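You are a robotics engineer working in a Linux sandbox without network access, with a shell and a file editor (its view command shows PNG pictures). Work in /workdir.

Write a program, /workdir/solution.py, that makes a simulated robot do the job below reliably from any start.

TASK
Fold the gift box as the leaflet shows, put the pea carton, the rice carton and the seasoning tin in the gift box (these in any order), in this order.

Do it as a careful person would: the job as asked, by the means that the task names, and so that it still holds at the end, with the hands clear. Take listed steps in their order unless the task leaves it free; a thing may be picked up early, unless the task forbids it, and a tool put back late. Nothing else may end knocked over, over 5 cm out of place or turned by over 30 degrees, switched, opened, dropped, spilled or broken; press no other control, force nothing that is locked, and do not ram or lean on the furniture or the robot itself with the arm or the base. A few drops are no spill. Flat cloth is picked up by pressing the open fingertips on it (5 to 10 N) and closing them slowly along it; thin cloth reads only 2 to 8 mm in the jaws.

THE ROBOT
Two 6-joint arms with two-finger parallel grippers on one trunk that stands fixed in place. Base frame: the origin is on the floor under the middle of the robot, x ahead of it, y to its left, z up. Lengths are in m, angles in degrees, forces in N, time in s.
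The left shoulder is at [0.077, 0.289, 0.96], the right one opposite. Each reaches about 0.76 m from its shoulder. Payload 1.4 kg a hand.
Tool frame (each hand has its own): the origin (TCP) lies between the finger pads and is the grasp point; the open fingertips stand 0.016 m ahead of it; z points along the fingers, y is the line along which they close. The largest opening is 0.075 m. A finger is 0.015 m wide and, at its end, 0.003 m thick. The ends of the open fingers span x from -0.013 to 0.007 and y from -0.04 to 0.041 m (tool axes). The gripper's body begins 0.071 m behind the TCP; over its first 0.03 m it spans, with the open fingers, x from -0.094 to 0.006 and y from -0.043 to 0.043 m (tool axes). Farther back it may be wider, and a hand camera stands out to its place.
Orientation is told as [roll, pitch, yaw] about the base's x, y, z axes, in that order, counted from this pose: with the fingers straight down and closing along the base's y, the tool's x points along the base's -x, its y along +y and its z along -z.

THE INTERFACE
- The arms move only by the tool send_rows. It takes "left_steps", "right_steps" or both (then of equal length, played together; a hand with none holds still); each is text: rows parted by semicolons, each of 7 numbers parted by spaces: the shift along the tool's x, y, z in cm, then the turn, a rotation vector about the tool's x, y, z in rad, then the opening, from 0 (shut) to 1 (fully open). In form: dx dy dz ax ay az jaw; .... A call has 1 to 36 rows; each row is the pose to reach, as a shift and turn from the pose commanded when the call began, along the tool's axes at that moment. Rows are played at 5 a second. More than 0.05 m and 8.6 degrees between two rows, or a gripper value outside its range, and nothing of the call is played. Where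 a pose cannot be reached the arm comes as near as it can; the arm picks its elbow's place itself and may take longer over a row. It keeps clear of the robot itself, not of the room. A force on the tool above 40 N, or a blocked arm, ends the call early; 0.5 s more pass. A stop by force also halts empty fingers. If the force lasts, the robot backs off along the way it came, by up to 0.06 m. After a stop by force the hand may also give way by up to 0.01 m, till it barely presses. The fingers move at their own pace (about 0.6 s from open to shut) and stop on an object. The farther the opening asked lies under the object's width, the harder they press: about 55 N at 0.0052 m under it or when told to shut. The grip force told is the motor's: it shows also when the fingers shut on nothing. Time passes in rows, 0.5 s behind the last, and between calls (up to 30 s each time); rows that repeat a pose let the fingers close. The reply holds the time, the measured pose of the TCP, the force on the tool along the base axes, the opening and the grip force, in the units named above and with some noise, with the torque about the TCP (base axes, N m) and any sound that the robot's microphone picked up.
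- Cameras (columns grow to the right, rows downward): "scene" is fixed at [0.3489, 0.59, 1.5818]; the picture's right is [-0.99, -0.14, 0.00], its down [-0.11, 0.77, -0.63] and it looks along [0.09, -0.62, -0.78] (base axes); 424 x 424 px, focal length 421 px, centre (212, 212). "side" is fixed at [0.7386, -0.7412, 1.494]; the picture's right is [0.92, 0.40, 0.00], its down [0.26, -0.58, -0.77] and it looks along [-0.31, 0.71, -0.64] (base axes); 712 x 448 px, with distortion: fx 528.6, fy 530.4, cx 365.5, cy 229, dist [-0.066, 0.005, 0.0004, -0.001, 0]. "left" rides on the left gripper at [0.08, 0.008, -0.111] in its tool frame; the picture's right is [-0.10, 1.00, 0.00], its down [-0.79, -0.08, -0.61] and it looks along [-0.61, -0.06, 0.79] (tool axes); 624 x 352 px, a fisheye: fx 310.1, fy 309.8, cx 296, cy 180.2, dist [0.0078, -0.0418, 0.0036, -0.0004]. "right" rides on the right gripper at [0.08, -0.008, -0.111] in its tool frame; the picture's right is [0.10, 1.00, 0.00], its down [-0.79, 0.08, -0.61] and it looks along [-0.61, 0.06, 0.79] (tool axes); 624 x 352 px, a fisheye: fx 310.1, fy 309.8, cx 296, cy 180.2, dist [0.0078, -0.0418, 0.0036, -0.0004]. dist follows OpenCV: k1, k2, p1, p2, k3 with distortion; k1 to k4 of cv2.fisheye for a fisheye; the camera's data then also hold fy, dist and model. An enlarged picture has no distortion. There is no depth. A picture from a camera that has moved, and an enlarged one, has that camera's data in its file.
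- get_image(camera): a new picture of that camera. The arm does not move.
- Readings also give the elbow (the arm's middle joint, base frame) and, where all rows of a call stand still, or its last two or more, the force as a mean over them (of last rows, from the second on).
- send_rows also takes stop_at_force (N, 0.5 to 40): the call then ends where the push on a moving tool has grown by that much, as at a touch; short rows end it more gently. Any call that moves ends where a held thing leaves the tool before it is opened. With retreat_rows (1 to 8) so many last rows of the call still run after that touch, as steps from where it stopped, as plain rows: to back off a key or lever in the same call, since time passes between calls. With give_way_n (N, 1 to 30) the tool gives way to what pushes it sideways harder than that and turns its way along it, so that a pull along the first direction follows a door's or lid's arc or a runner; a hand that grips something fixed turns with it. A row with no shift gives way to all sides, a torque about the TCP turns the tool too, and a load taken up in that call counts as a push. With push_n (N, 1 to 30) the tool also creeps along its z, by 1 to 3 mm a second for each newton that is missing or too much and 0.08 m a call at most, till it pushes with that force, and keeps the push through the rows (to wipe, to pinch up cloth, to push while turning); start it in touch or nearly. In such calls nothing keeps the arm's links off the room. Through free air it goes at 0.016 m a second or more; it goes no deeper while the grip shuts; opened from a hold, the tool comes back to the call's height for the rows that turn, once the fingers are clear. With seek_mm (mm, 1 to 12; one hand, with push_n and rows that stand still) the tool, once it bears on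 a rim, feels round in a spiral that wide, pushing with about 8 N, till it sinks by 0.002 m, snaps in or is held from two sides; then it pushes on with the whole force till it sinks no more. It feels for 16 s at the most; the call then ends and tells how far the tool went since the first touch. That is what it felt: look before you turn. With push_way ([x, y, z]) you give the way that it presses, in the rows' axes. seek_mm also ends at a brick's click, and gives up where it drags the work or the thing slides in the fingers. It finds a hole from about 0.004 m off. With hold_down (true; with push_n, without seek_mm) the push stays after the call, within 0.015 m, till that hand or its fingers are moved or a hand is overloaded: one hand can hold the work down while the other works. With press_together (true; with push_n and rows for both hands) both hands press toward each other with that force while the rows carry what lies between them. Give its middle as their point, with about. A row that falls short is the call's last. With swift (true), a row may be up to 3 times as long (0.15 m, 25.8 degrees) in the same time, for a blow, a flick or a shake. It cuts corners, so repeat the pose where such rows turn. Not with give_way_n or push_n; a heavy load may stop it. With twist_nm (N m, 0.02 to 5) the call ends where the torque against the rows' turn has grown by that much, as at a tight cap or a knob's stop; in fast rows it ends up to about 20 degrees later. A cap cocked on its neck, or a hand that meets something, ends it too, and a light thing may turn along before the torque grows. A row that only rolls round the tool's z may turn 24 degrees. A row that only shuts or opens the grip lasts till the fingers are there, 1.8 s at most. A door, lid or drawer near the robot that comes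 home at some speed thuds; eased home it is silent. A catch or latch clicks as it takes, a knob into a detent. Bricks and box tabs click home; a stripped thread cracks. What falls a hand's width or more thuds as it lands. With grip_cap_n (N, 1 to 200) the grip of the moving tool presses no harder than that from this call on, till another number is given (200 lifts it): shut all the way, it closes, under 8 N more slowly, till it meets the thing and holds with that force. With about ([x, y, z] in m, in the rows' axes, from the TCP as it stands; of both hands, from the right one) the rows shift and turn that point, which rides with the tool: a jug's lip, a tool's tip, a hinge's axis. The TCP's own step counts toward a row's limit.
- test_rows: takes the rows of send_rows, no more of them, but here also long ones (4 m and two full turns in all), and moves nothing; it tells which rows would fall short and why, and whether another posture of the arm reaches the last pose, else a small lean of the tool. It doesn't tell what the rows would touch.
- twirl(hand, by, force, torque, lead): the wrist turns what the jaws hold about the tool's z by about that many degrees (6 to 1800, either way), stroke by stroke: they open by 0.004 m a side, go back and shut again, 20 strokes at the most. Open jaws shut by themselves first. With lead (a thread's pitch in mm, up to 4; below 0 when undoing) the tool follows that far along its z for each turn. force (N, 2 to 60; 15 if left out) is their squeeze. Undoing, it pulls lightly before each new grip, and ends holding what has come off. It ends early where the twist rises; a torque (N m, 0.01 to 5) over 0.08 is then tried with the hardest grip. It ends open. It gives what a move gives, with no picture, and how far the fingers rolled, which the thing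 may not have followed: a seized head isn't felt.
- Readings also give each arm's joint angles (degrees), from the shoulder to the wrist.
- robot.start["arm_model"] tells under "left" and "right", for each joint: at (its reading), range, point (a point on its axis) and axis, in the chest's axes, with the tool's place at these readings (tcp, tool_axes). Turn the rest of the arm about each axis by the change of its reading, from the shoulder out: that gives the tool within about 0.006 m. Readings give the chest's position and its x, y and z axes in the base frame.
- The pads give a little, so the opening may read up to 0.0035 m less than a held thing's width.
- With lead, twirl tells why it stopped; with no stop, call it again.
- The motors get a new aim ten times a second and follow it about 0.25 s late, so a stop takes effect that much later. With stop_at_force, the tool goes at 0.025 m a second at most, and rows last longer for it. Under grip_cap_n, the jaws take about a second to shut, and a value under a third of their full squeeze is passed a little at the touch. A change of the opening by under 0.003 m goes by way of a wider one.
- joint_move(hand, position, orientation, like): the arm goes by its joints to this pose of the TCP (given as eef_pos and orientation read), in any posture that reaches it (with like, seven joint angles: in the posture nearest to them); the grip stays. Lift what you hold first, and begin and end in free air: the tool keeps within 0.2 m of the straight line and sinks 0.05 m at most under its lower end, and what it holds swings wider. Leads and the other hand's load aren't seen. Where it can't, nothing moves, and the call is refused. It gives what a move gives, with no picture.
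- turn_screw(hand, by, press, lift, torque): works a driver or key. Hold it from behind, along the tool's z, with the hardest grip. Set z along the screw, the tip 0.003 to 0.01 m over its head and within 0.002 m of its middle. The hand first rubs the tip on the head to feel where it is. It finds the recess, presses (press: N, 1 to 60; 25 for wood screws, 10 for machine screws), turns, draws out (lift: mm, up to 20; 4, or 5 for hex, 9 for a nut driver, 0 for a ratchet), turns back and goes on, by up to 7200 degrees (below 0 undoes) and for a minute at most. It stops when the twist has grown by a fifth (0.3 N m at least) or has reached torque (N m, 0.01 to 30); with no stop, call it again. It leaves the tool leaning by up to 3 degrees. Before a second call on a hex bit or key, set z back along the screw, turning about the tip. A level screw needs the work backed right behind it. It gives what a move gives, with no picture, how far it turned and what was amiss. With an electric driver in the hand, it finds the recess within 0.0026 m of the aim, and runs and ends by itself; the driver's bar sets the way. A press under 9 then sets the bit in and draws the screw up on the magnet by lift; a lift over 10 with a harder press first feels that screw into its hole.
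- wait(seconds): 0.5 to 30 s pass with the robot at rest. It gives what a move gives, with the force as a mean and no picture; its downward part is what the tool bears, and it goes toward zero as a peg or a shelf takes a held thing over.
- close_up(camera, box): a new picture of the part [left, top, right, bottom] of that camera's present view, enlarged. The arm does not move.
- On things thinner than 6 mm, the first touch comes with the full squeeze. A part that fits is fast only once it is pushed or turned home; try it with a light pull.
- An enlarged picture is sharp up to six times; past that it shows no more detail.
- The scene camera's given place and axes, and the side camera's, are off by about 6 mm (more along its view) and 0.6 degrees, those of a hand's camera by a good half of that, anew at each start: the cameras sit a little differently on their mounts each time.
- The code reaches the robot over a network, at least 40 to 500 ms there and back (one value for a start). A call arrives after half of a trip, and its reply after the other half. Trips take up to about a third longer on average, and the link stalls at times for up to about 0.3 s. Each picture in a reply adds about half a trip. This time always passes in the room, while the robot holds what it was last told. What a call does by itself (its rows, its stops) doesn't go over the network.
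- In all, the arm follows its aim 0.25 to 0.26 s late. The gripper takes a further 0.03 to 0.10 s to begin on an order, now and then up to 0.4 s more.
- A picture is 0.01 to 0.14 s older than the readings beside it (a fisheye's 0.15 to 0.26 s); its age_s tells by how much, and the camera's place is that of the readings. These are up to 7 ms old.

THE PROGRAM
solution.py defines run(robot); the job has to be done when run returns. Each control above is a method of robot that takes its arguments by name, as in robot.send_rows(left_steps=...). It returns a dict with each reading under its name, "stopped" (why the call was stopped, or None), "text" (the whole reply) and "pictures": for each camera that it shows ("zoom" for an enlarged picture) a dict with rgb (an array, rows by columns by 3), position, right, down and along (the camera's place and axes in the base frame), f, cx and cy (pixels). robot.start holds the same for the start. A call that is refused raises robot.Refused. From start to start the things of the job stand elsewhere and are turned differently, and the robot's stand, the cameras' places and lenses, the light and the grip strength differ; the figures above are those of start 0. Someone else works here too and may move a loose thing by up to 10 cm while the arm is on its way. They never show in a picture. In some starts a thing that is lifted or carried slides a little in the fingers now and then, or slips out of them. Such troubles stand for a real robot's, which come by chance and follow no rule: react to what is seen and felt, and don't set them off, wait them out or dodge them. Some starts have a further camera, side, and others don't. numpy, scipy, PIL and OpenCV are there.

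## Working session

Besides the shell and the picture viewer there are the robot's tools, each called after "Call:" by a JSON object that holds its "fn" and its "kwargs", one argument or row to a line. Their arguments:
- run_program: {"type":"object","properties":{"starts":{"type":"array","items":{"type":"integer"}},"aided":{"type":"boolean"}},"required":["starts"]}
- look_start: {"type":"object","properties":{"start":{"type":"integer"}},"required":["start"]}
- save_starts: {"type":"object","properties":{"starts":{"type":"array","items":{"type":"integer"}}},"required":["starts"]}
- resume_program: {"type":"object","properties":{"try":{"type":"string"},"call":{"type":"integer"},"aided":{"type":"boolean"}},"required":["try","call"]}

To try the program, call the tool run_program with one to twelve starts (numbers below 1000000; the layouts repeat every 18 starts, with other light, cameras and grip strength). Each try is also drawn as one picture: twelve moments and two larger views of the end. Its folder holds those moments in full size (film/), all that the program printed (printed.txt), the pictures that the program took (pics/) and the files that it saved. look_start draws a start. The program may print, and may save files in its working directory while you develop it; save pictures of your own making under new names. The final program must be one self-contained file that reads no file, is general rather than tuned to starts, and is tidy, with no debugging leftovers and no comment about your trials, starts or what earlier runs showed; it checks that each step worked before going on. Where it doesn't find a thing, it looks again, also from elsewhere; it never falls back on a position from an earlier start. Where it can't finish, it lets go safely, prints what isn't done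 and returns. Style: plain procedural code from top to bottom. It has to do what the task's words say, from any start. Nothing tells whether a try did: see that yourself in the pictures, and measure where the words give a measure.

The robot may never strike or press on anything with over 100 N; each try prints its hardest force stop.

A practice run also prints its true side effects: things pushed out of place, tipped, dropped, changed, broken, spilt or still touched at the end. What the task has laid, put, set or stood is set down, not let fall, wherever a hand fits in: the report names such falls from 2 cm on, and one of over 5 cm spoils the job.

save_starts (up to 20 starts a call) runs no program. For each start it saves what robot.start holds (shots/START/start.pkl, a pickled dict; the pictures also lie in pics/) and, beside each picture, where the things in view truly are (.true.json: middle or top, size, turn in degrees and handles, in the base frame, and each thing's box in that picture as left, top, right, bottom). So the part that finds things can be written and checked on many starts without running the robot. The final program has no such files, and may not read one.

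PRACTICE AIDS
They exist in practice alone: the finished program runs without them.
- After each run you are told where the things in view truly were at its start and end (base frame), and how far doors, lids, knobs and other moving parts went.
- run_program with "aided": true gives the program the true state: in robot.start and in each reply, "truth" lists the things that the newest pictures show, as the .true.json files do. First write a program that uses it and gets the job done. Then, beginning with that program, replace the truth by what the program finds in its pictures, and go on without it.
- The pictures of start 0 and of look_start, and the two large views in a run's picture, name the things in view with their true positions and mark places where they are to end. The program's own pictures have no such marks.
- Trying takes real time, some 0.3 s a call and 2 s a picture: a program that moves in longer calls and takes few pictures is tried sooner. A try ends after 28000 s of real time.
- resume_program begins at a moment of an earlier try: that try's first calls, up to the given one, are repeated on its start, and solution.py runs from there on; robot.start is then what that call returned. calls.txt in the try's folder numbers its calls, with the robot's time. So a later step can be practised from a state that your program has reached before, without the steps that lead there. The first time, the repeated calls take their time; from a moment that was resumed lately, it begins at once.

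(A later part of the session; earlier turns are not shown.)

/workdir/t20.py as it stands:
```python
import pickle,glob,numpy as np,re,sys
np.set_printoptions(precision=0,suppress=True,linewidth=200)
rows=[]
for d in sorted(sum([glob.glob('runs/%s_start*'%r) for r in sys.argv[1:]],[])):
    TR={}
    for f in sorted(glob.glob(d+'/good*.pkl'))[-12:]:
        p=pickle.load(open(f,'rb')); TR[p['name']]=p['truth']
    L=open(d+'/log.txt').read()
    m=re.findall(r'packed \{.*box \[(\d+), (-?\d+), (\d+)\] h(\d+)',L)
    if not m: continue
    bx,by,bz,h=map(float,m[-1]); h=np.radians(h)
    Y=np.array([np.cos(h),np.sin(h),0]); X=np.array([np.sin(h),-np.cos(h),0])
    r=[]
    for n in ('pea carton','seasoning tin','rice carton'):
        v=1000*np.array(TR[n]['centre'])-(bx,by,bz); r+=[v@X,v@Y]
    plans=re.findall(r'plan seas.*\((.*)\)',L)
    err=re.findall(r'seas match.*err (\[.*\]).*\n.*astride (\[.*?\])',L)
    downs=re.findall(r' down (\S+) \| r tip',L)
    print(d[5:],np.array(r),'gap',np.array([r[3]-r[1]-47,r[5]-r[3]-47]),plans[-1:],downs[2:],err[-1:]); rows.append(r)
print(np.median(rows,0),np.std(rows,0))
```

Call:
{"fn": "run_program", "kwargs": {
  "starts": [83,72,58,50,63,57],
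  "aided": true
}}

```text
start 83: the program ran to its end; ended at 789 s after 441 calls; force stops 0; side effects: none; picture: runs/072_start83/film.png
truly, at the start (base frame, m): gift box middle [0.455, 0.202, 0.741], turned -99.0 degrees; pea carton middle [0.445, -0.312, 0.772], turned 178.0 degrees; gift box inside top [0.459, 0.201, 0.743], turned -99.0 degrees; rice carton middle [0.448, -0.228, 0.772], turned 178.0 degrees; seasoning tin middle [0.563, -0.274, 0.772], turned 88.0 degrees; gift box right front ear middle [0.34, 0.077, 0.741], turned to 0.0 degrees (shut 90.0, open 0.0); gift box front wall middle [0.36, 0.216, 0.741], turned to 0.0 degrees (shut 90.0, open 0.0); gift box right outer wall middle [0.433, 0.064, 0.741], turned to 0.0 degrees (shut 90.0, open 0.0); gift box right wall top middle [0.429, 0.034, 0.741], turned to 0.0 degrees (shut 90.0, open 0.0); gift box right inner wall middle [0.424, 0.005, 0.741], turned to 0.0 degrees (shut 90.0, open 0.0); gift box right back ear middle [0.527, 0.049, 0.741], turned to 0.0 degrees (shut 90.0, open 0.0); gift box back wall middle [0.549, 0.187, 0.741], turned to 0.0 degrees (shut 90.0, open 0.0); gift box left front ear middle [0.383, 0.355, 0.741], turned to 0.0 degrees (shut 90.0, open 0.0); gift box left outer wall middle [0.476, 0.34, 0.741], turned to 0.0 degrees (shut 90.0, open 0.0); gift box left wall top middle [0.48, 0.37, 0.741], turned to 0.0 degrees (shut 90.0, open 0.0); gift box left inner wall middle [0.485, 0.399, 0.741], turned to 0.0 degrees (shut 90.0, open 0.0)
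truly, at the end (base frame, m): gift box middle [0.346, 0.084, 0.741], turned 145.0 degrees; pea carton middle [0.399, 0.045, 0.765], turned -125.0 degrees; gift box inside top [0.344, 0.08, 0.743], turned 145.0 degrees; rice carton middle [0.292, 0.121, 0.765], turned -120.0 degrees; seasoning tin middle [0.343, 0.091, 0.765], turned 40.0 degrees; maple board middle [0.495, -0.272, 0.745], turned 88.0 degrees; gift box right front ear middle [0.277, 0.177, 0.766], turned to 89.6 degrees (shut 90.0, open 0.0); gift box right wall top middle [0.256, 0.147, 0.795], turned to 88.3 degrees (shut 90.0, open 0.0); gift box right outer wall middle [0.253, 0.149, 0.768], turned to 89.5 degrees (shut 90.0, open 0.0); gift box right inner wall middle [0.259, 0.144, 0.769], turned to 91.0 degrees (shut 90.0, open 0.0); gift box front wall middle [0.385, 0.14, 0.768], turned to 91.3 degrees (shut 90.0, open 0.0); gift box left back ear middle [0.415, -0.011, 0.767], turned to 89.6 degrees (shut 90.0, open 0.0); gift box left wall top middle [0.437, 0.021, 0.795], turned to 88.6 degrees (shut 90.0, open 0.0); gift box back wall middle [0.307, 0.027, 0.768], turned to 89.1 degrees (shut 90.0, open 0.0); gift box right back ear middle [0.234, 0.115, 0.767], turned to 89.6 degrees (shut 90.0, open 0.0); gift box left outer wall middle [0.44, 0.019, 0.768], turned to 89.5 degrees (shut 90.0, open 0.0)
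truly, parts that move: gift box right front ear turns from 90 (shut) to 0 (open) degrees: 0 at the start, -3.9 to 157.1 on the way, 89.6 at the end; gift box front wall turns from 90 (shut) to 0 (open) degrees: 0 at the start, 0 to 137.5 on the way, 91.3 at the end; gift box right outer wall turns from 90 (shut) to 0 (open) degrees: 0 at the start, -2 to 90.5 on the way, 89.5 at the end; gift box right wall top turns from 90 (shut) to 0 (open) degrees: 0 at the start, -0.2 to 99.7 on the way, 88.3 at the end; gift box right inner wall turns from 90 (shut) to 0 (open) degrees: 0 at the start, -0.1 to 99.2 on the way, 91 at the end; gift box right back ear turns from 90 (shut) to 0 (open) degrees: 0 at the start, -70.6 to 144.6 on the way, 89.6 at the end; gift box back wall turns from 90 (shut) to 0 (open) degrees: 0 at the start, 0 to 160.3 on the way, 89.1 at the end; gift box left front ear turns from 90 (shut) to 0 (open) degrees: 0 at the start, -3.9 to 149.8 on the way, 89.6 at the end

start 72: the program ran to its end; ended at 846 s after 477 calls; force stops 1, the hardest at 40 N; side effects: none; picture: runs/072_start72/film.png
truly, at the start (base frame, m): gift box middle [0.394, 0.171, 0.741], turned 131.0 degrees; pea carton middle [0.487, -0.29, 0.772], turned -124.0 degrees; gift box inside top [0.391, 0.169, 0.743], turned 131.0 degrees; rice carton middle [0.418, -0.243, 0.772], turned -124.0 degrees; seasoning tin middle [0.518, -0.17, 0.772], turned 146.0 degrees; gift box back wall middle [0.322, 0.109, 0.741], turned to 0.0 degrees (shut 90.0, open 0.0); maple board middle [0.479, -0.226, 0.745], turned 146.0 degrees; gift box left back ear middle [0.416, 0.003, 0.741], turned to 0.0 degrees (shut 90.0, open 0.0); gift box right back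 ear middle [0.231, 0.215, 0.741], turned to 0.0 degrees (shut 90.0, open 0.0); gift box left outer wall middle [0.486, 0.066, 0.741], turned to 0.0 degrees (shut 90.0, open 0.0); gift box right outer wall middle [0.302, 0.277, 0.741], turned to 0.0 degrees (shut 90.0, open 0.0); gift box left wall top middle [0.506, 0.044, 0.741], turned to 0.0 degrees (shut 90.0, open 0.0); gift box front wall middle [0.466, 0.234, 0.741], turned to 0.0 degrees (shut 90.0, open 0.0); gift box right wall top middle [0.283, 0.299, 0.741], turned to 0.0 degrees (shut 90.0, open 0.0); gift box left inner wall middle [0.525, 0.021, 0.741], turned to 0.0 degrees (shut 90.0, open 0.0); gift box right inner wall middle [0.263, 0.322, 0.741], turned to 0.0 degrees (shut 90.0, open 0.0)
truly, at the end (base frame, m): gift box middle [0.355, 0.064, 0.741], turned 143.0 degrees; pea carton middle [0.408, 0.021, 0.765], turned -127.0 degrees; gift box inside top [0.353, 0.061, 0.743], turned 143.0 degrees; rice carton middle [0.301, 0.113, 0.765], turned -133.0 degrees; seasoning tin middle [0.351, 0.062, 0.765], turned -22.0 degrees; maple board middle [0.479, -0.226, 0.745], turned 146.0 degrees; gift box right front ear middle [0.29, 0.16, 0.766], turned to 89.6 degrees (shut 90.0, open 0.0); gift box left back ear middle [0.42, -0.033, 0.768], turned to 89.6 degrees (shut 90.0, open 0.0); gift box right wall top middle [0.267, 0.13, 0.795], turned to 89.0 degrees (shut 90.0, open 0.0); gift box right outer wall middle [0.264, 0.132, 0.768], turned to 89.5 degrees (shut 90.0, open 0.0); gift box left wall top middle [0.444, -0.002, 0.795], turned to 88.4 degrees (shut 90.0, open 0.0); gift box back wall middle [0.313, 0.008, 0.768], turned to 86.8 degrees (shut 90.0, open 0.0); gift box right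 inner wall middle [0.27, 0.128, 0.769], turned to 90.2 degrees (shut 90.0, open 0.0); gift box front wall middle [0.396, 0.119, 0.768], turned to 91.2 degrees (shut 90.0, open 0.0); gift box left outer wall middle [0.446, -0.004, 0.768], turned to 89.5 degrees (shut 90.0, open 0.0); gift box left inner wall middle [0.441, 0.001, 0.769], turned to 90.8 degrees (shut 90.0, open 0.0)
truly, parts that move: gift box back wall turns from 90 (shut) to 0 (open) degrees: 0 at the start, -0.1 to 151.2 on the way, 86.8 at the end; gift box left back ear turns from 90 (shut) to 0 (open) degrees: 0 at the start, -47.9 to 150.3 on the way, 89.6 at the end; gift box right back ear turns from 90 (shut) to 0 (open) degrees: 0 at the start, -41.5 to 149.5 on the way, 89.6 at the end; gift box left outer wall turns from 90 (shut) to 0 (open) degrees: 0 at the start, 0 to 90.5 on the way, 89.5 at the end; gift box right outer wall turns from 90 (shut) to 0 (open) degrees: 0 at the start, 0 to 90.5 on the way, 89.5 at the end; gift box left wall top turns from 90 (shut) to 0 (open) degrees: 0 at the start, 0 to 90.6 on the way, 88.4 at the end; gift box front wall turns from 90 (shut) to 0 (open) degrees: 0 at the start, 0 to 140.6 on the way, 91.2 at the end; gift box right wall top turns from 90 (shut) to 0 (open) degrees: 0 at the start, -0.2 to 99.4 on the way, 89 at the end

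start 58: the program ran to its end; ended at 680 s after 440 calls; force stops 1, the hardest at 40 N; side effects: none; picture: runs/072_start58/film.png
truly, at the start (base frame, m): gift box middle [0.367, 0.31, 0.741], turned -110.0 degrees; pea carton middle [0.379, -0.203, 0.772], turned -60.0 degrees; gift box inside top [0.371, 0.309, 0.743], turned -110.0 degrees; rice carton middle [0.307, -0.246, 0.772], turned -60.0 degrees; seasoning tin middle [0.284, -0.124, 0.772], turned -150.0 degrees; gift box right outer wall middle [0.319, 0.179, 0.741], turned to 0.0 degrees (shut 90.0, open 0.0); gift box right wall top middle [0.309, 0.151, 0.741], turned to 0.0 degrees (shut 90.0, open 0.0); gift box right back ear middle [0.407, 0.146, 0.741], turned to 0.0 degrees (shut 90.0, open 0.0); gift box right inner wall middle [0.299, 0.123, 0.741], turned to 0.0 degrees (shut 90.0, open 0.0); maple board middle [0.319, -0.183, 0.745], turned -150.0 degrees; gift box right front ear middle [0.23, 0.21, 0.741], turned to 0.0 degrees (shut 90.0, open 0.0); gift box back wall middle [0.457, 0.278, 0.741], turned to 0.0 degrees (shut 90.0, open 0.0); gift box front wall middle [0.277, 0.343, 0.741], turned to 0.0 degrees (shut 90.0, open 0.0); gift box left outer wall middle [0.415, 0.442, 0.741], turned to 0.0 degrees (shut 90.0, open 0.0); gift box left back ear middle [0.504, 0.41, 0.741], turned to 0.0 degrees (shut 90.0, open 0.0); gift box left front ear middle [0.326, 0.475, 0.741], turned to 0.0 degrees (shut 90.0, open 0.0)
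truly, at the end (base frame, m): gift box middle [0.349, 0.074, 0.741], turned 144.0 degrees; pea carton middle [0.407, 0.028, 0.765], turned 47.0 degrees; gift box inside top [0.346, 0.07, 0.743], turned 144.0 degrees; rice carton middle [0.295, 0.114, 0.765], turned 53.0 degrees; seasoning tin middle [0.345, 0.074, 0.765], turned 88.0 degrees; maple board middle [0.319, -0.183, 0.745], turned -150.0 degrees; gift box right wall top middle [0.26, 0.139, 0.795], turned to 88.1 degrees (shut 90.0, open 0.0); gift box left back ear middle [0.414, -0.023, 0.768], turned to 89.6 degrees (shut 90.0, open 0.0); gift box right outer wall middle [0.257, 0.141, 0.768], turned to 89.5 degrees (shut 90.0, open 0.0); gift box right inner wall middle [0.263, 0.137, 0.769], turned to 91.1 degrees (shut 90.0, open 0.0); gift box front wall middle [0.389, 0.129, 0.768], turned to 91.0 degrees (shut 90.0, open 0.0); gift box left wall top middle [0.438, 0.008, 0.795], turned to 89.8 degrees (shut 90.0, open 0.0); gift box back wall middle [0.307, 0.018, 0.768], turned to 88.6 degrees (shut 90.0, open 0.0); gift box left outer wall middle [0.44, 0.006, 0.768], turned to 89.5 degrees (shut 90.0, open 0.0); gift box left inner wall middle [0.434, 0.01, 0.768], turned to 89.4 degrees (shut 90.0, open 0.0); gift box right back ear middle [0.237, 0.108, 0.768], turned to 89.6 degrees (shut 90.0, open 0.0)
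truly, parts that move: gift box right outer wall turns from 90 (shut) to 0 (open) degrees: 0 at the start, 0 to 90.5 on the way, 89.5 at the end; gift box right wall top turns from 90 (shut) to 0 (open) degrees: 0 at the start, -0.1 to 99.7 on the way, 88.1 at the end; gift box right back ear turns from 90 (shut) to 0 (open) degrees: 0 at the start, -64.2 to 147 on the way, 89.6 at the end; gift box right inner wall turns from 90 (shut) to 0 (open) degrees: 0 at the start, 0 to 106 on the way, 91.1 at the end; gift box right front ear turns from 90 (shut) to 0 (open) degrees: 0 at the start, -5.5 to 158.1 on the way, 89.6 at the end; gift box back wall turns from 90 (shut) to 0 (open) degrees: 0 at the start, -0.1 to 158.3 on the way, 88.6 at the end; gift box front wall turns from 90 (shut) to 0 (open) degrees: 0 at the start, 0 to 138.5 on the way, 91 at the end; gift box left outer wall turns from 90 (shut) to 0 (open) degrees: 0 at the start, 0 to 90.5 on the way, 89.5 at the end

start 50: the program ran to its end; ended at 650 s after 440 calls; force stops 1, the hardest at 40 N; side effects: none; picture: runs/072_start50/film.png
truly, at the start (base frame, m): gift box middle [0.41, 0.142, 0.741], turned -94.0 degrees; pea carton middle [0.53, -0.313, 0.772], turned -153.0 degrees; gift box inside top [0.414, 0.142, 0.743], turned -94.0 degrees; rice carton middle [0.492, -0.238, 0.772], turned -153.0 degrees; seasoning tin middle [0.615, -0.223, 0.772], turned 117.0 degrees; gift box front wall middle [0.314, 0.149, 0.741], turned to 0.0 degrees (shut 90.0, open 0.0); gift box right front ear middle [0.306, 0.008, 0.741], turned to 0.0 degrees (shut 90.0, open 0.0); gift box right outer wall middle [0.401, 0.003, 0.741], turned to 0.0 degrees (shut 90.0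, open 0.0); gift box right wall top middle [0.399, -0.027, 0.741], turned to 0.0 degrees (shut 90.0, open 0.0); gift box left front ear middle [0.325, 0.289, 0.741], turned to 0.0 degrees (shut 90.0, open 0.0); gift box right inner wall middle [0.397, -0.056, 0.741], turned to 0.0 degrees (shut 90.0, open 0.0); gift box left outer wall middle [0.419, 0.282, 0.741], turned to 0.0 degrees (shut 90.0, open 0.0); gift box back wall middle [0.505, 0.136, 0.741], turned to 0.0 degrees (shut 90.0, open 0.0); gift box right back ear middle [0.495, -0.004, 0.741], turned to 0.0 degrees (shut 90.0, open 0.0); gift box left wall top middle [0.421, 0.312, 0.741], turned to 0.0 degrees (shut 90.0, open 0.0); gift box left inner wall middle [0.423, 0.341, 0.741], turned to 0.0 degrees (shut 90.0, open 0.0)
truly, at the end (base frame, m): gift box middle [0.346, 0.076, 0.741], turned 143.0 degrees; pea carton middle [0.408, 0.034, 0.765], turned -127.0 degrees; gift box inside top [0.344, 0.073, 0.743], turned 143.0 degrees; rice carton middle [0.297, 0.118, 0.765], turned -129.0 degrees; seasoning tin middle [0.35, 0.069, 0.765], turned -111.0 degrees; maple board middle [0.554, -0.254, 0.745], turned 117.0 degrees; gift box right front ear middle [0.281, 0.173, 0.766], turned to 89.6 degrees (shut 90.0, open 0.0); gift box right wall top middle [0.259, 0.143, 0.795], turned to 89.1 degrees (shut 90.0, open 0.0); gift box left back ear middle [0.411, -0.022, 0.768], turned to 89.6 degrees (shut 90.0, open 0.0); gift box right outer wall middle [0.256, 0.145, 0.768], turned to 89.5 degrees (shut 90.0, open 0.0); gift box right inner wall middle [0.262, 0.14, 0.769], turned to 90.1 degrees (shut 90.0, open 0.0); gift box front wall middle [0.388, 0.131, 0.768], turned to 91.4 degrees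 (shut 90.0, open 0.0); gift box left wall top middle [0.434, 0.01, 0.795], turned to 87.3 degrees (shut 90.0, open 0.0); gift box back wall middle [0.304, 0.02, 0.768], turned to 86.8 degrees (shut 90.0, open 0.0); gift box left outer wall middle [0.437, 0.008, 0.768], turned to 89.5 degrees (shut 90.0, open 0.0); gift box left inner wall middle [0.431, 0.012, 0.769], turned to 91.9 degrees (shut 90.0, open 0.0)
truly, parts that move: gift box front wall turns from 90 (shut) to 0 (open) degrees: 0 at the start, 0 to 136.2 on the way, 91.4 at the end; gift box right front ear turns from 90 (shut) to 0 (open) degrees: 0 at the start, -2.3 to 159.2 on the way, 89.6 at the end; gift box right outer wall turns from 90 (shut) to 0 (open) degrees: 0 at the start, -0.2 to 90.8 on the way, 89.5 at the end; gift box right wall top turns from 90 (shut) to 0 (open) degrees: 0 at the start, 0 to 98.8 on the way, 89.1 at the end; gift box left front ear turns from 90 (shut) to 0 (open) degrees: 0 at the start, -2.3 to 160.9 on the way, 89.6 at the end; gift box right inner wall turns from 90 (shut) to 0 (open) degrees: 0 at the start, 0 to 110.9 on the way, 90.1 at the end; gift box left outer wall turns from 90 (shut) to 0 (open) degrees: 0 at the start, 0 to 90.8 on the way, 89.5 at the end; gift box back wall turns from 90 (shut) to 0 (open) degrees: 0 at the start, -0.2 to 158.8 on the way, 86.8 at the end

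start 63: the program ran to its end; ended at 739 s after 473 calls; force stops 0; side effects: none; picture: runs/072_start63/film.png
truly, at the start (base frame, m): gift box middle [0.386, 0.311, 0.741], turned 68.0 degrees; pea carton middle [0.518, -0.198, 0.772], turned 111.0 degrees; gift box inside top [0.382, 0.313, 0.743], turned 68.0 degrees; rice carton middle [0.596, -0.167, 0.772], turned 111.0 degrees; seasoning tin middle [0.599, -0.291, 0.772], turned 21.0 degrees; gift box left wall top middle [0.321, 0.154, 0.741], turned to 0.0 degrees (shut 90.0, open 0.0); gift box left outer wall middle [0.333, 0.182, 0.741], turned to 0.0 degrees (shut 90.0, open 0.0); gift box left inner wall middle [0.31, 0.127, 0.741], turned to 0.0 degrees (shut 90.0, open 0.0); gift box left back ear middle [0.245, 0.217, 0.741], turned to 0.0 degrees (shut 90.0, open 0.0); gift box left front ear middle [0.42, 0.145, 0.741], turned to 0.0 degrees (shut 90.0, open 0.0); gift box back wall middle [0.298, 0.348, 0.741], turned to 0.0 degrees (shut 90.0, open 0.0); gift box front wall middle [0.474, 0.275, 0.741], turned to 0.0 degrees (shut 90.0, open 0.0); gift box right outer wall middle [0.44, 0.441, 0.741], turned to 0.0 degrees (shut 90.0, open 0.0); maple board middle [0.575, -0.227, 0.745], turned 21.0 degrees; gift box right back ear middle [0.353, 0.477, 0.741], turned to 0.0 degrees (shut 90.0, open 0.0); gift box right front ear middle [0.527, 0.405, 0.741], turned to 0.0 degrees (shut 90.0, open 0.0)
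truly, at the end (base frame, m): gift box middle [0.338, 0.089, 0.741], turned -34.0 degrees; pea carton middle [0.404, 0.046, 0.765], turned -122.0 degrees; gift box inside top [0.341, 0.092, 0.743], turned -34.0 degrees; rice carton middle [0.297, 0.128, 0.765], turned -124.0 degrees; seasoning tin middle [0.339, 0.094, 0.774], turned -24.0 degrees; gift box left back ear middle [0.268, 0.182, 0.767], turned to 89.6 degrees (shut 90.0, open 0.0); gift box left wall top middle [0.247, 0.15, 0.795], turned to 88.0 degrees (shut 90.0, open 0.0); maple board middle [0.575, -0.227, 0.745], turned 21.0 degrees; gift box back wall middle [0.377, 0.146, 0.768], turned to 90.5 degrees (shut 90.0, open 0.0); gift box left outer wall middle [0.244, 0.152, 0.768], turned to 89.5 degrees (shut 90.0, open 0.0); gift box left inner wall middle [0.25, 0.148, 0.769], turned to 91.2 degrees (shut 90.0, open 0.0); gift box right front ear middle [0.408, -0.004, 0.767], turned to 89.6 degrees (shut 90.0, open 0.0); gift box left front ear middle [0.225, 0.118, 0.767], turned to 89.6 degrees (shut 90.0, open 0.0); gift box right wall top middle [0.43, 0.028, 0.795], turned to 87.4 degrees (shut 90.0, open 0.0); gift box front wall middle [0.3, 0.031, 0.768], turned to 89.2 degrees (shut 90.0, open 0.0); gift box right outer wall middle [0.433, 0.026, 0.768], turned to 89.5 degrees (shut 90.0, open 0.0)
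truly, parts that move: gift box left wall top turns from 90 (shut) to 0 (open) degrees: 0 at the start, -0.1 to 99.5 on the way, 88 at the end; gift box left outer wall turns from 90 (shut) to 0 (open) degrees: 0 at the start, -0.1 to 90.5 on the way, 89.5 at the end; gift box left inner wall turns from 90 (shut) to 0 (open) degrees: 0 at the start, 0 to 110.2 on the way, 91.2 at the end; gift box left back ear turns from 90 (shut) to 0 (open) degrees: 0 at the start, -5.3 to 153 on the way, 89.6 at the end; gift box left front ear turns from 90 (shut) to 0 (open) degrees: 0 at the start, -55.4 to 145.8 on the way, 89.6 at the end; gift box back wall turns from 90 (shut) to 0 (open) degrees: 0 at the start, 0 to 138.4 on the way, 90.5 at the end; gift box front wall turns from 90 (shut) to 0 (open) degrees: 0 at the start, -0.2 to 155.5 on the way, 89.2 at the end; gift box right outer wall turns from 90 (shut) to 0 (open) degrees: 0 at the start, 0 to 90.5 on the way, 89.5 at the end

start 57: the program ran to its end; ended at 655 s after 440 calls; force stops 0; side effects: none; picture: runs/072_start57/film.png
truly, at the start (base frame, m): gift box middle [0.391, 0.289, 0.741], turned 118.0 degrees; pea carton middle [0.395, -0.123, 0.772], turned 123.0 degrees; gift box inside top [0.388, 0.287, 0.743], turned 118.0 degrees; rice carton middle [0.465, -0.077, 0.772], turned 123.0 degrees; seasoning tin middle [0.494, -0.197, 0.772], turned 33.0 degrees; gift box back wall middle [0.306, 0.244, 0.741], turned to 0.0 degrees (shut 90.0, open 0.0); gift box left back ear middle [0.373, 0.12, 0.741], turned to 0.0 degrees (shut 90.0, open 0.0); gift box left outer wall middle [0.456, 0.165, 0.741], turned to 0.0 degrees (shut 90.0, open 0.0); gift box right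 back ear middle [0.242, 0.37, 0.741], turned to 0.0 degrees (shut 90.0, open 0.0); gift box left wall top middle [0.47, 0.138, 0.741], turned to 0.0 degrees (shut 90.0, open 0.0); gift box right outer wall middle [0.326, 0.413, 0.741], turned to 0.0 degrees (shut 90.0, open 0.0); gift box front wall middle [0.476, 0.333, 0.741], turned to 0.0 degrees (shut 90.0, open 0.0); gift box left inner wall middle [0.483, 0.112, 0.741], turned to 0.0 degrees (shut 90.0, open 0.0); gift box right wall top middle [0.312, 0.439, 0.741], turned to 0.0 degrees (shut 90.0, open 0.0); gift box left front ear middle [0.54, 0.208, 0.741], turned to 0.0 degrees (shut 90.0, open 0.0); gift box right inner wall middle [0.299, 0.465, 0.741], turned to 0.0 degrees (shut 90.0, open 0.0)
truly, at the end (base frame, m): gift box middle [0.347, 0.134, 0.741], turned 148.0 degrees; pea carton middle [0.409, 0.094, 0.765], turned -118.0 degrees; gift box inside top [0.345, 0.131, 0.743], turned 148.0 degrees; rice carton middle [0.293, 0.17, 0.765], turned -123.0 degrees; seasoning tin middle [0.358, 0.127, 0.765], turned 129.0 degrees; gift box right front ear middle [0.273, 0.224, 0.767], turned to 89.6 degrees (shut 90.0, open 0.0); gift box right wall top middle [0.253, 0.192, 0.795], turned to 85.2 degrees (shut 90.0, open 0.0); maple board middle [0.457, -0.14, 0.745], turned 33.0 degrees; gift box front wall middle [0.383, 0.193, 0.768], turned to 90.5 degrees (shut 90.0, open 0.0); gift box right outer wall middle [0.25, 0.194, 0.768], turned to 89.5 degrees (shut 90.0, open 0.0); gift box right inner wall middle [0.256, 0.19, 0.769], turned to 94.0 degrees (shut 90.0, open 0.0); gift box right back ear middle [0.232, 0.159, 0.768], turned to 89.6 degrees (shut 90.0, open 0.0); gift box left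 front ear middle [0.46, 0.109, 0.767], turned to 89.6 degrees (shut 90.0, open 0.0); gift box back wall middle [0.31, 0.075, 0.768], turned to 88.4 degrees (shut 90.0, open 0.0); gift box left wall top middle [0.441, 0.076, 0.795], turned to 88.5 degrees (shut 90.0, open 0.0); gift box left back ear middle [0.42, 0.043, 0.768], turned to 89.6 degrees (shut 90.0, open 0.0)
truly, parts that move: gift box back wall turns from 90 (shut) to 0 (open) degrees: 0 at the start, 0 to 153.6 on the way, 88.4 at the end; gift box left back ear turns from 90 (shut) to 0 (open) degrees: 0 at the start, -48.9 to 143.6 on the way, 89.6 at the end; gift box left outer wall turns from 90 (shut) to 0 (open) degrees: 0 at the start, 0 to 90.6 on the way, 89.5 at the end; gift box right back ear turns from 90 (shut) to 0 (open) degrees: 0 at the start, -48.9 to 147 on the way, 89.6 at the end; gift box left wall top turns from 90 (shut) to 0 (open) degrees: 0 at the start, 0 to 99.3 on the way, 88.5 at the end; gift box right outer wall turns from 90 (shut) to 0 (open) degrees: 0 at the start, -1.9 to 90.6 on the way, 89.5 at the end; gift box front wall turns from 90 (shut) to 0 (open) degrees: 0 at the start, 0 to 140.8 on the way, 90.5 at the end; gift box left inner wall turns from 90 (shut) to 0 (open) degrees: 0 at the start, 0 to 110.2 on the way, 90.7 at the end
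```

```bash
cd /workdir; python3 t20.py 072; for s in 83 72 58 50 57; do grep -E "between|parted" runs/072_start$s/log.txt | cut -c1-90; done; tail -32 runs/072_start63/log.txt | cut -c1-150; python3 -c "
import cv2,glob,numpy as np
fs=sorted(glob.glob('runs/072_start63/pics/*_right.png'))[-9:]
ims=[cv2.imread(f)[:, 60:560].copy() for f in fs]
for im,f in zip(ims,fs): cv2.putText(im,f[-13:-10],(5,25),0,0.8,(0,255,255),2)
m=np.vstack([np.hstack(ims[i:i+3]) for i in (0,3,6)])
cv2.imwrite('/tmp/m83.png',m)
"
```

```text
072_start50 [  4. -75.  -3.  -7.   4.  64.] gap [20. 25.] ['90, 180, 0, -20'] ['-4.6'] [('[  4.5   1.9 -12.2]', '[-5.1 -0.   9.9]')]
072_start57 [ -1. -74.  -0. -13.   2.  65.] gap [14. 31.] ['135, 165, 0, -30'] ['-6.0'] [('[  5.6   4.5 -15.7]', '[-2.8 -0.  10.9]')]
072_start58 [ -3. -74.  -2.   3.   1.  67.] gap [30. 17.] ['135, 0, 0, -10'] ['-6.1'] [('[ -0.1  -1.1 -12.7]', '[-3.3  0.   9.4]')]
072_start63 [  1. -79.   5.   2.   9.  56.] gap [34.  7.] ['90, 0, 0, -20'] ['26.3', '29.6', '-2.9'] [('[ 11.2   4.6 -16.5]', '[-2.8 -0.  10.8]')]
072_start72 [ -2. -68.  -4.   2.   7.  73.] gap [23. 24.] ['225, 0, 0, 0'] ['-5.0'] [('[-2.7 -7.3 -7.1]', '[-1.7 -0.  11.7]')]
072_start83 [ -2. -66.   4.   6.  -1.  65.] gap [25. 12.] ['90, 0, 0, -20'] ['-0.3'] [('[  6.2   6.1 -10.8]', '[-4.2 -0.  10.9]')]
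[ -1. -74.  -1.   2.   3.  65.] [2. 4. 3. 7. 3. 5.]
 745 between | r tip [ 1.6  0.4 21.1] lean -0.2 F [0. 0. 0.] o4.6 g0 | box [346, 84, 741] 
 747 parted | r tip [ 1.9  0.4 19.5] lean 0.2 F [5. 1. 0.] o70.3 g0 | box [346, 84, 741] h
 800 between | r tip [ 1.3 -0.4 20.4] lean -0.0 F [-1.  1.  0.] o3.9 g0 | box [350, 68, 74
 803 parted | r tip [ 0.6 -0.3 18.5] lean 0.2 F [-2.  0.  0.] o69.7 g0 | box [355, 64, 741
 643 between | r tip [ 2.9 -0.  21.2] lean -0.0 F [ 1. -0. -0.] o4.6 g0 | box [349, 74, 74
 645 parted | r tip [-0.4 -0.2 16.5] lean 0.1 F [1. 1. 0.] o69.6 g0 | box [349, 74, 741] h
 615 between | r tip [-0.4  0.5 21.4] lean 0.0 F [-0.  1.  0.] o4.7 g0 | box [345, 77, 741
 617 parted | r tip [-2.4  0.  17.7] lean -0.1 F [-2.  1. -0.] o69.8 g0 | box [346, 76, 74
 619 between | r tip [ 2.   0.9 22.4] lean -0.1 F [-2.  1. -0.] o5.0 g0 | box [352, 131, 7
 621 parted | r tip [ 0.9  0.4 17.4] lean -0.1 F [-2. -0.  0.] o70.0 g0 | box [347, 134, 7
 628 gripped | r tip [-136.8 -292.6   18.1] lean 0.2 F [ 1. -0.  1.] o43.8 g42 | box [344, 85, 741] h146 t0 e--=90 e-+?90 e+-=90 e++=90 E-=90 E+=90 i-
 632 fit53 148/0.000 d[ 2.3  3.1  0.4 -0.4 -0.   0.3] sd[1.8 0.9 2.1] 
 637 down -6.2 | r tip [ -1.2 -58.8  14. ] lean 0.0 F [0. 0. 1.] o43.7 g42 | box [344, 85, 741] h146 t0 e--=90 e-+=90 e+-=90 e++?90 E-=90 E+=90 i-=92 
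 645 fit54 154/0.000 d[-2.9 -1.4 -1.3  0.2  0.1 -0.3] sd[2.3 2.7 1. ] 
 645 plan rice carton (270, 90, 8, -10)
 648 good55 rice match 0.98 at [ 595.  -165.5  764. ] yaw -248 err [-1.   1.5 -8. ] 2
 652 astride [-2.4 -0.  16.5] | r tip [ -65.5 -344.3   24.6] lean 8.6 F [ 1. -0. -0.] o74.6 g0 | box [344, 85, 741] h146 t0 e--=90 e-+?90 e+-=90 e++=9
 654 gripped | r tip [ -66.8 -343.6   20. ] lean 8.3 F [ 4. -4.  0.] o44.3 g42 | box [344, 85, 741] h146 t0 e--=90 e-+?90 e+-=90 e++=90 E-=90 E+?90 i-
 659 fit56 137/0.000 d[ 6.3  6.  -0.3 -1.1  0.7  0.2] sd[1.6 2.  2. ] 
 664 down -5.9 | r tip [ 0.1 58.4 19.1] lean 0.0 F [-1.  0. -1.] o43.7 g38 | box [344, 85, 741] h146 t0 e--?90 e-+=90 e+-=90 e++=90 E-=90 E+=90 i-=92 
 672 fit57 156/0.000 d[-4.6 -2.   2.5 -0.1 -0.2 -0.4] sd[2.4 2.7 1. ] 
 672 leaned [  0. -10.   0.] [343.5  85.4 852.5]
 678 between | r tip [-0.8 -0.6 23.7] lean -1.2 F [-6.  1.  1.] o3.7 g0 | box [344, 85, 741] h146 t0 e--=90 e-+=90 e+-=90 e++?90 E-=90 E+=90 i-=92 i+=
 680 parted | r tip [-0.6 -1.1 22. ] lean -0.9 F [0. 1. 1.] o69.7 g0 | box [338, 89, 741] h146 t0 e--=90 e-+=90 e+-=90 e++?90 E-=90 E+=90 i-=92 i+=91 
 683 plan seasoning tin (90, 0, 0, -20)
 687 good58 seas match 0.98 at [ 610.2 -286.4  755.5] yaw 21 err [ 11.2   4.6 -16.5] 0
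 692 astride [-2.8 -0.  10.8] | r tip [-166.1 -423.4    9.7] lean -0.2 F [-2.  2.  1.] o74.6 g0 | box [338, 89, 741] h146 t0 e--=90 e-+?90 e+-?90 e++=
 693 gripped | r tip [-164.4 -425.3   10.1] lean -0.1 F [ 0. -1.  2.] o46.8 g44 | box [338, 89, 741] h146 t0 e--=90 e-+?90 e+-?90 e++=90 E-=90 E+=90 i
 695 leaned [10.  0.  0.] [278.3 127.4 881.2]
 698 fit59 66/0.000 d[-5.7  6.4 -5.3  0.1  0.3 -0. ] sd[1.4 1.8 0.8] 
 704 down 26.3 | r tip [ 2.4 -2.4 45.5] lean 0.5 F [-2. -0. 11.] o46.8 g44 | box [338, 89, 741] h146 t0 e--?90 e-+=90 e+-=90 e++=90 E-=90 E+=90 i-=92 
 707 leaned [10. 10.  0.] [275.5 133.9 876.6]
 709 fit60 128/0.000 d[-1.1  0.2 -0.8 -0.1 -0.7  0.3] sd[0.6 1.  0.6] 
 715 down 29.6 | r tip [ 5.2  5.4 48.7] lean 1.3 F [-0. -0. 15.] o46.8 g43 | box [338, 89, 741] h146 t0 e--?90 e-+=90 e+-=90 e++=90 E-=90 E+=90 i-=92 
 718 leaned [10. 10.  0.] [274.  133.7 875.8]
 720 fit61 134/0.000 d[-1.1 -0.1 -0.1  0.4 -0.2  0.2] sd[0.6 0.9 0.6] 
 726 down -2.9 | r tip [  2.6 -13.   16.3] lean 0.5 F [-4. -1.  3.] o46.6 g42 | box [338, 89, 741] h146 t0 e--=90 e-+?90 e+-=90 e++=90 E-=90 E+=90 i-=
 734 fit62 168/0.000 d[ 1.4 -2.1  5.4 -0.5  0.1 -1.4] sd[1.9 2.1 0.9] 
 736 good63 seas match 0.83 at [341.9  95.1 770.1] yaw -25 err [ 2.9  1.1 -3.9] -1
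 736 good64 rice match 0.96 at [294.  124.  774.3] yaw 56 err [-3.  -4.   9.3] 0
 736 good65 pea  match 0.89 at [420.7  63.8 764.9] yaw 69 err [16.7 17.8 -0.1] 11
 736 packed {'seasoning tin', 'rice carton', 'pea carton'} | r tip [-64.1   0.8 195.6] lean 0.0 F [ 1.  1. -0.] o74.6 g0 | box [338, 89, 741] h146 t0 
```

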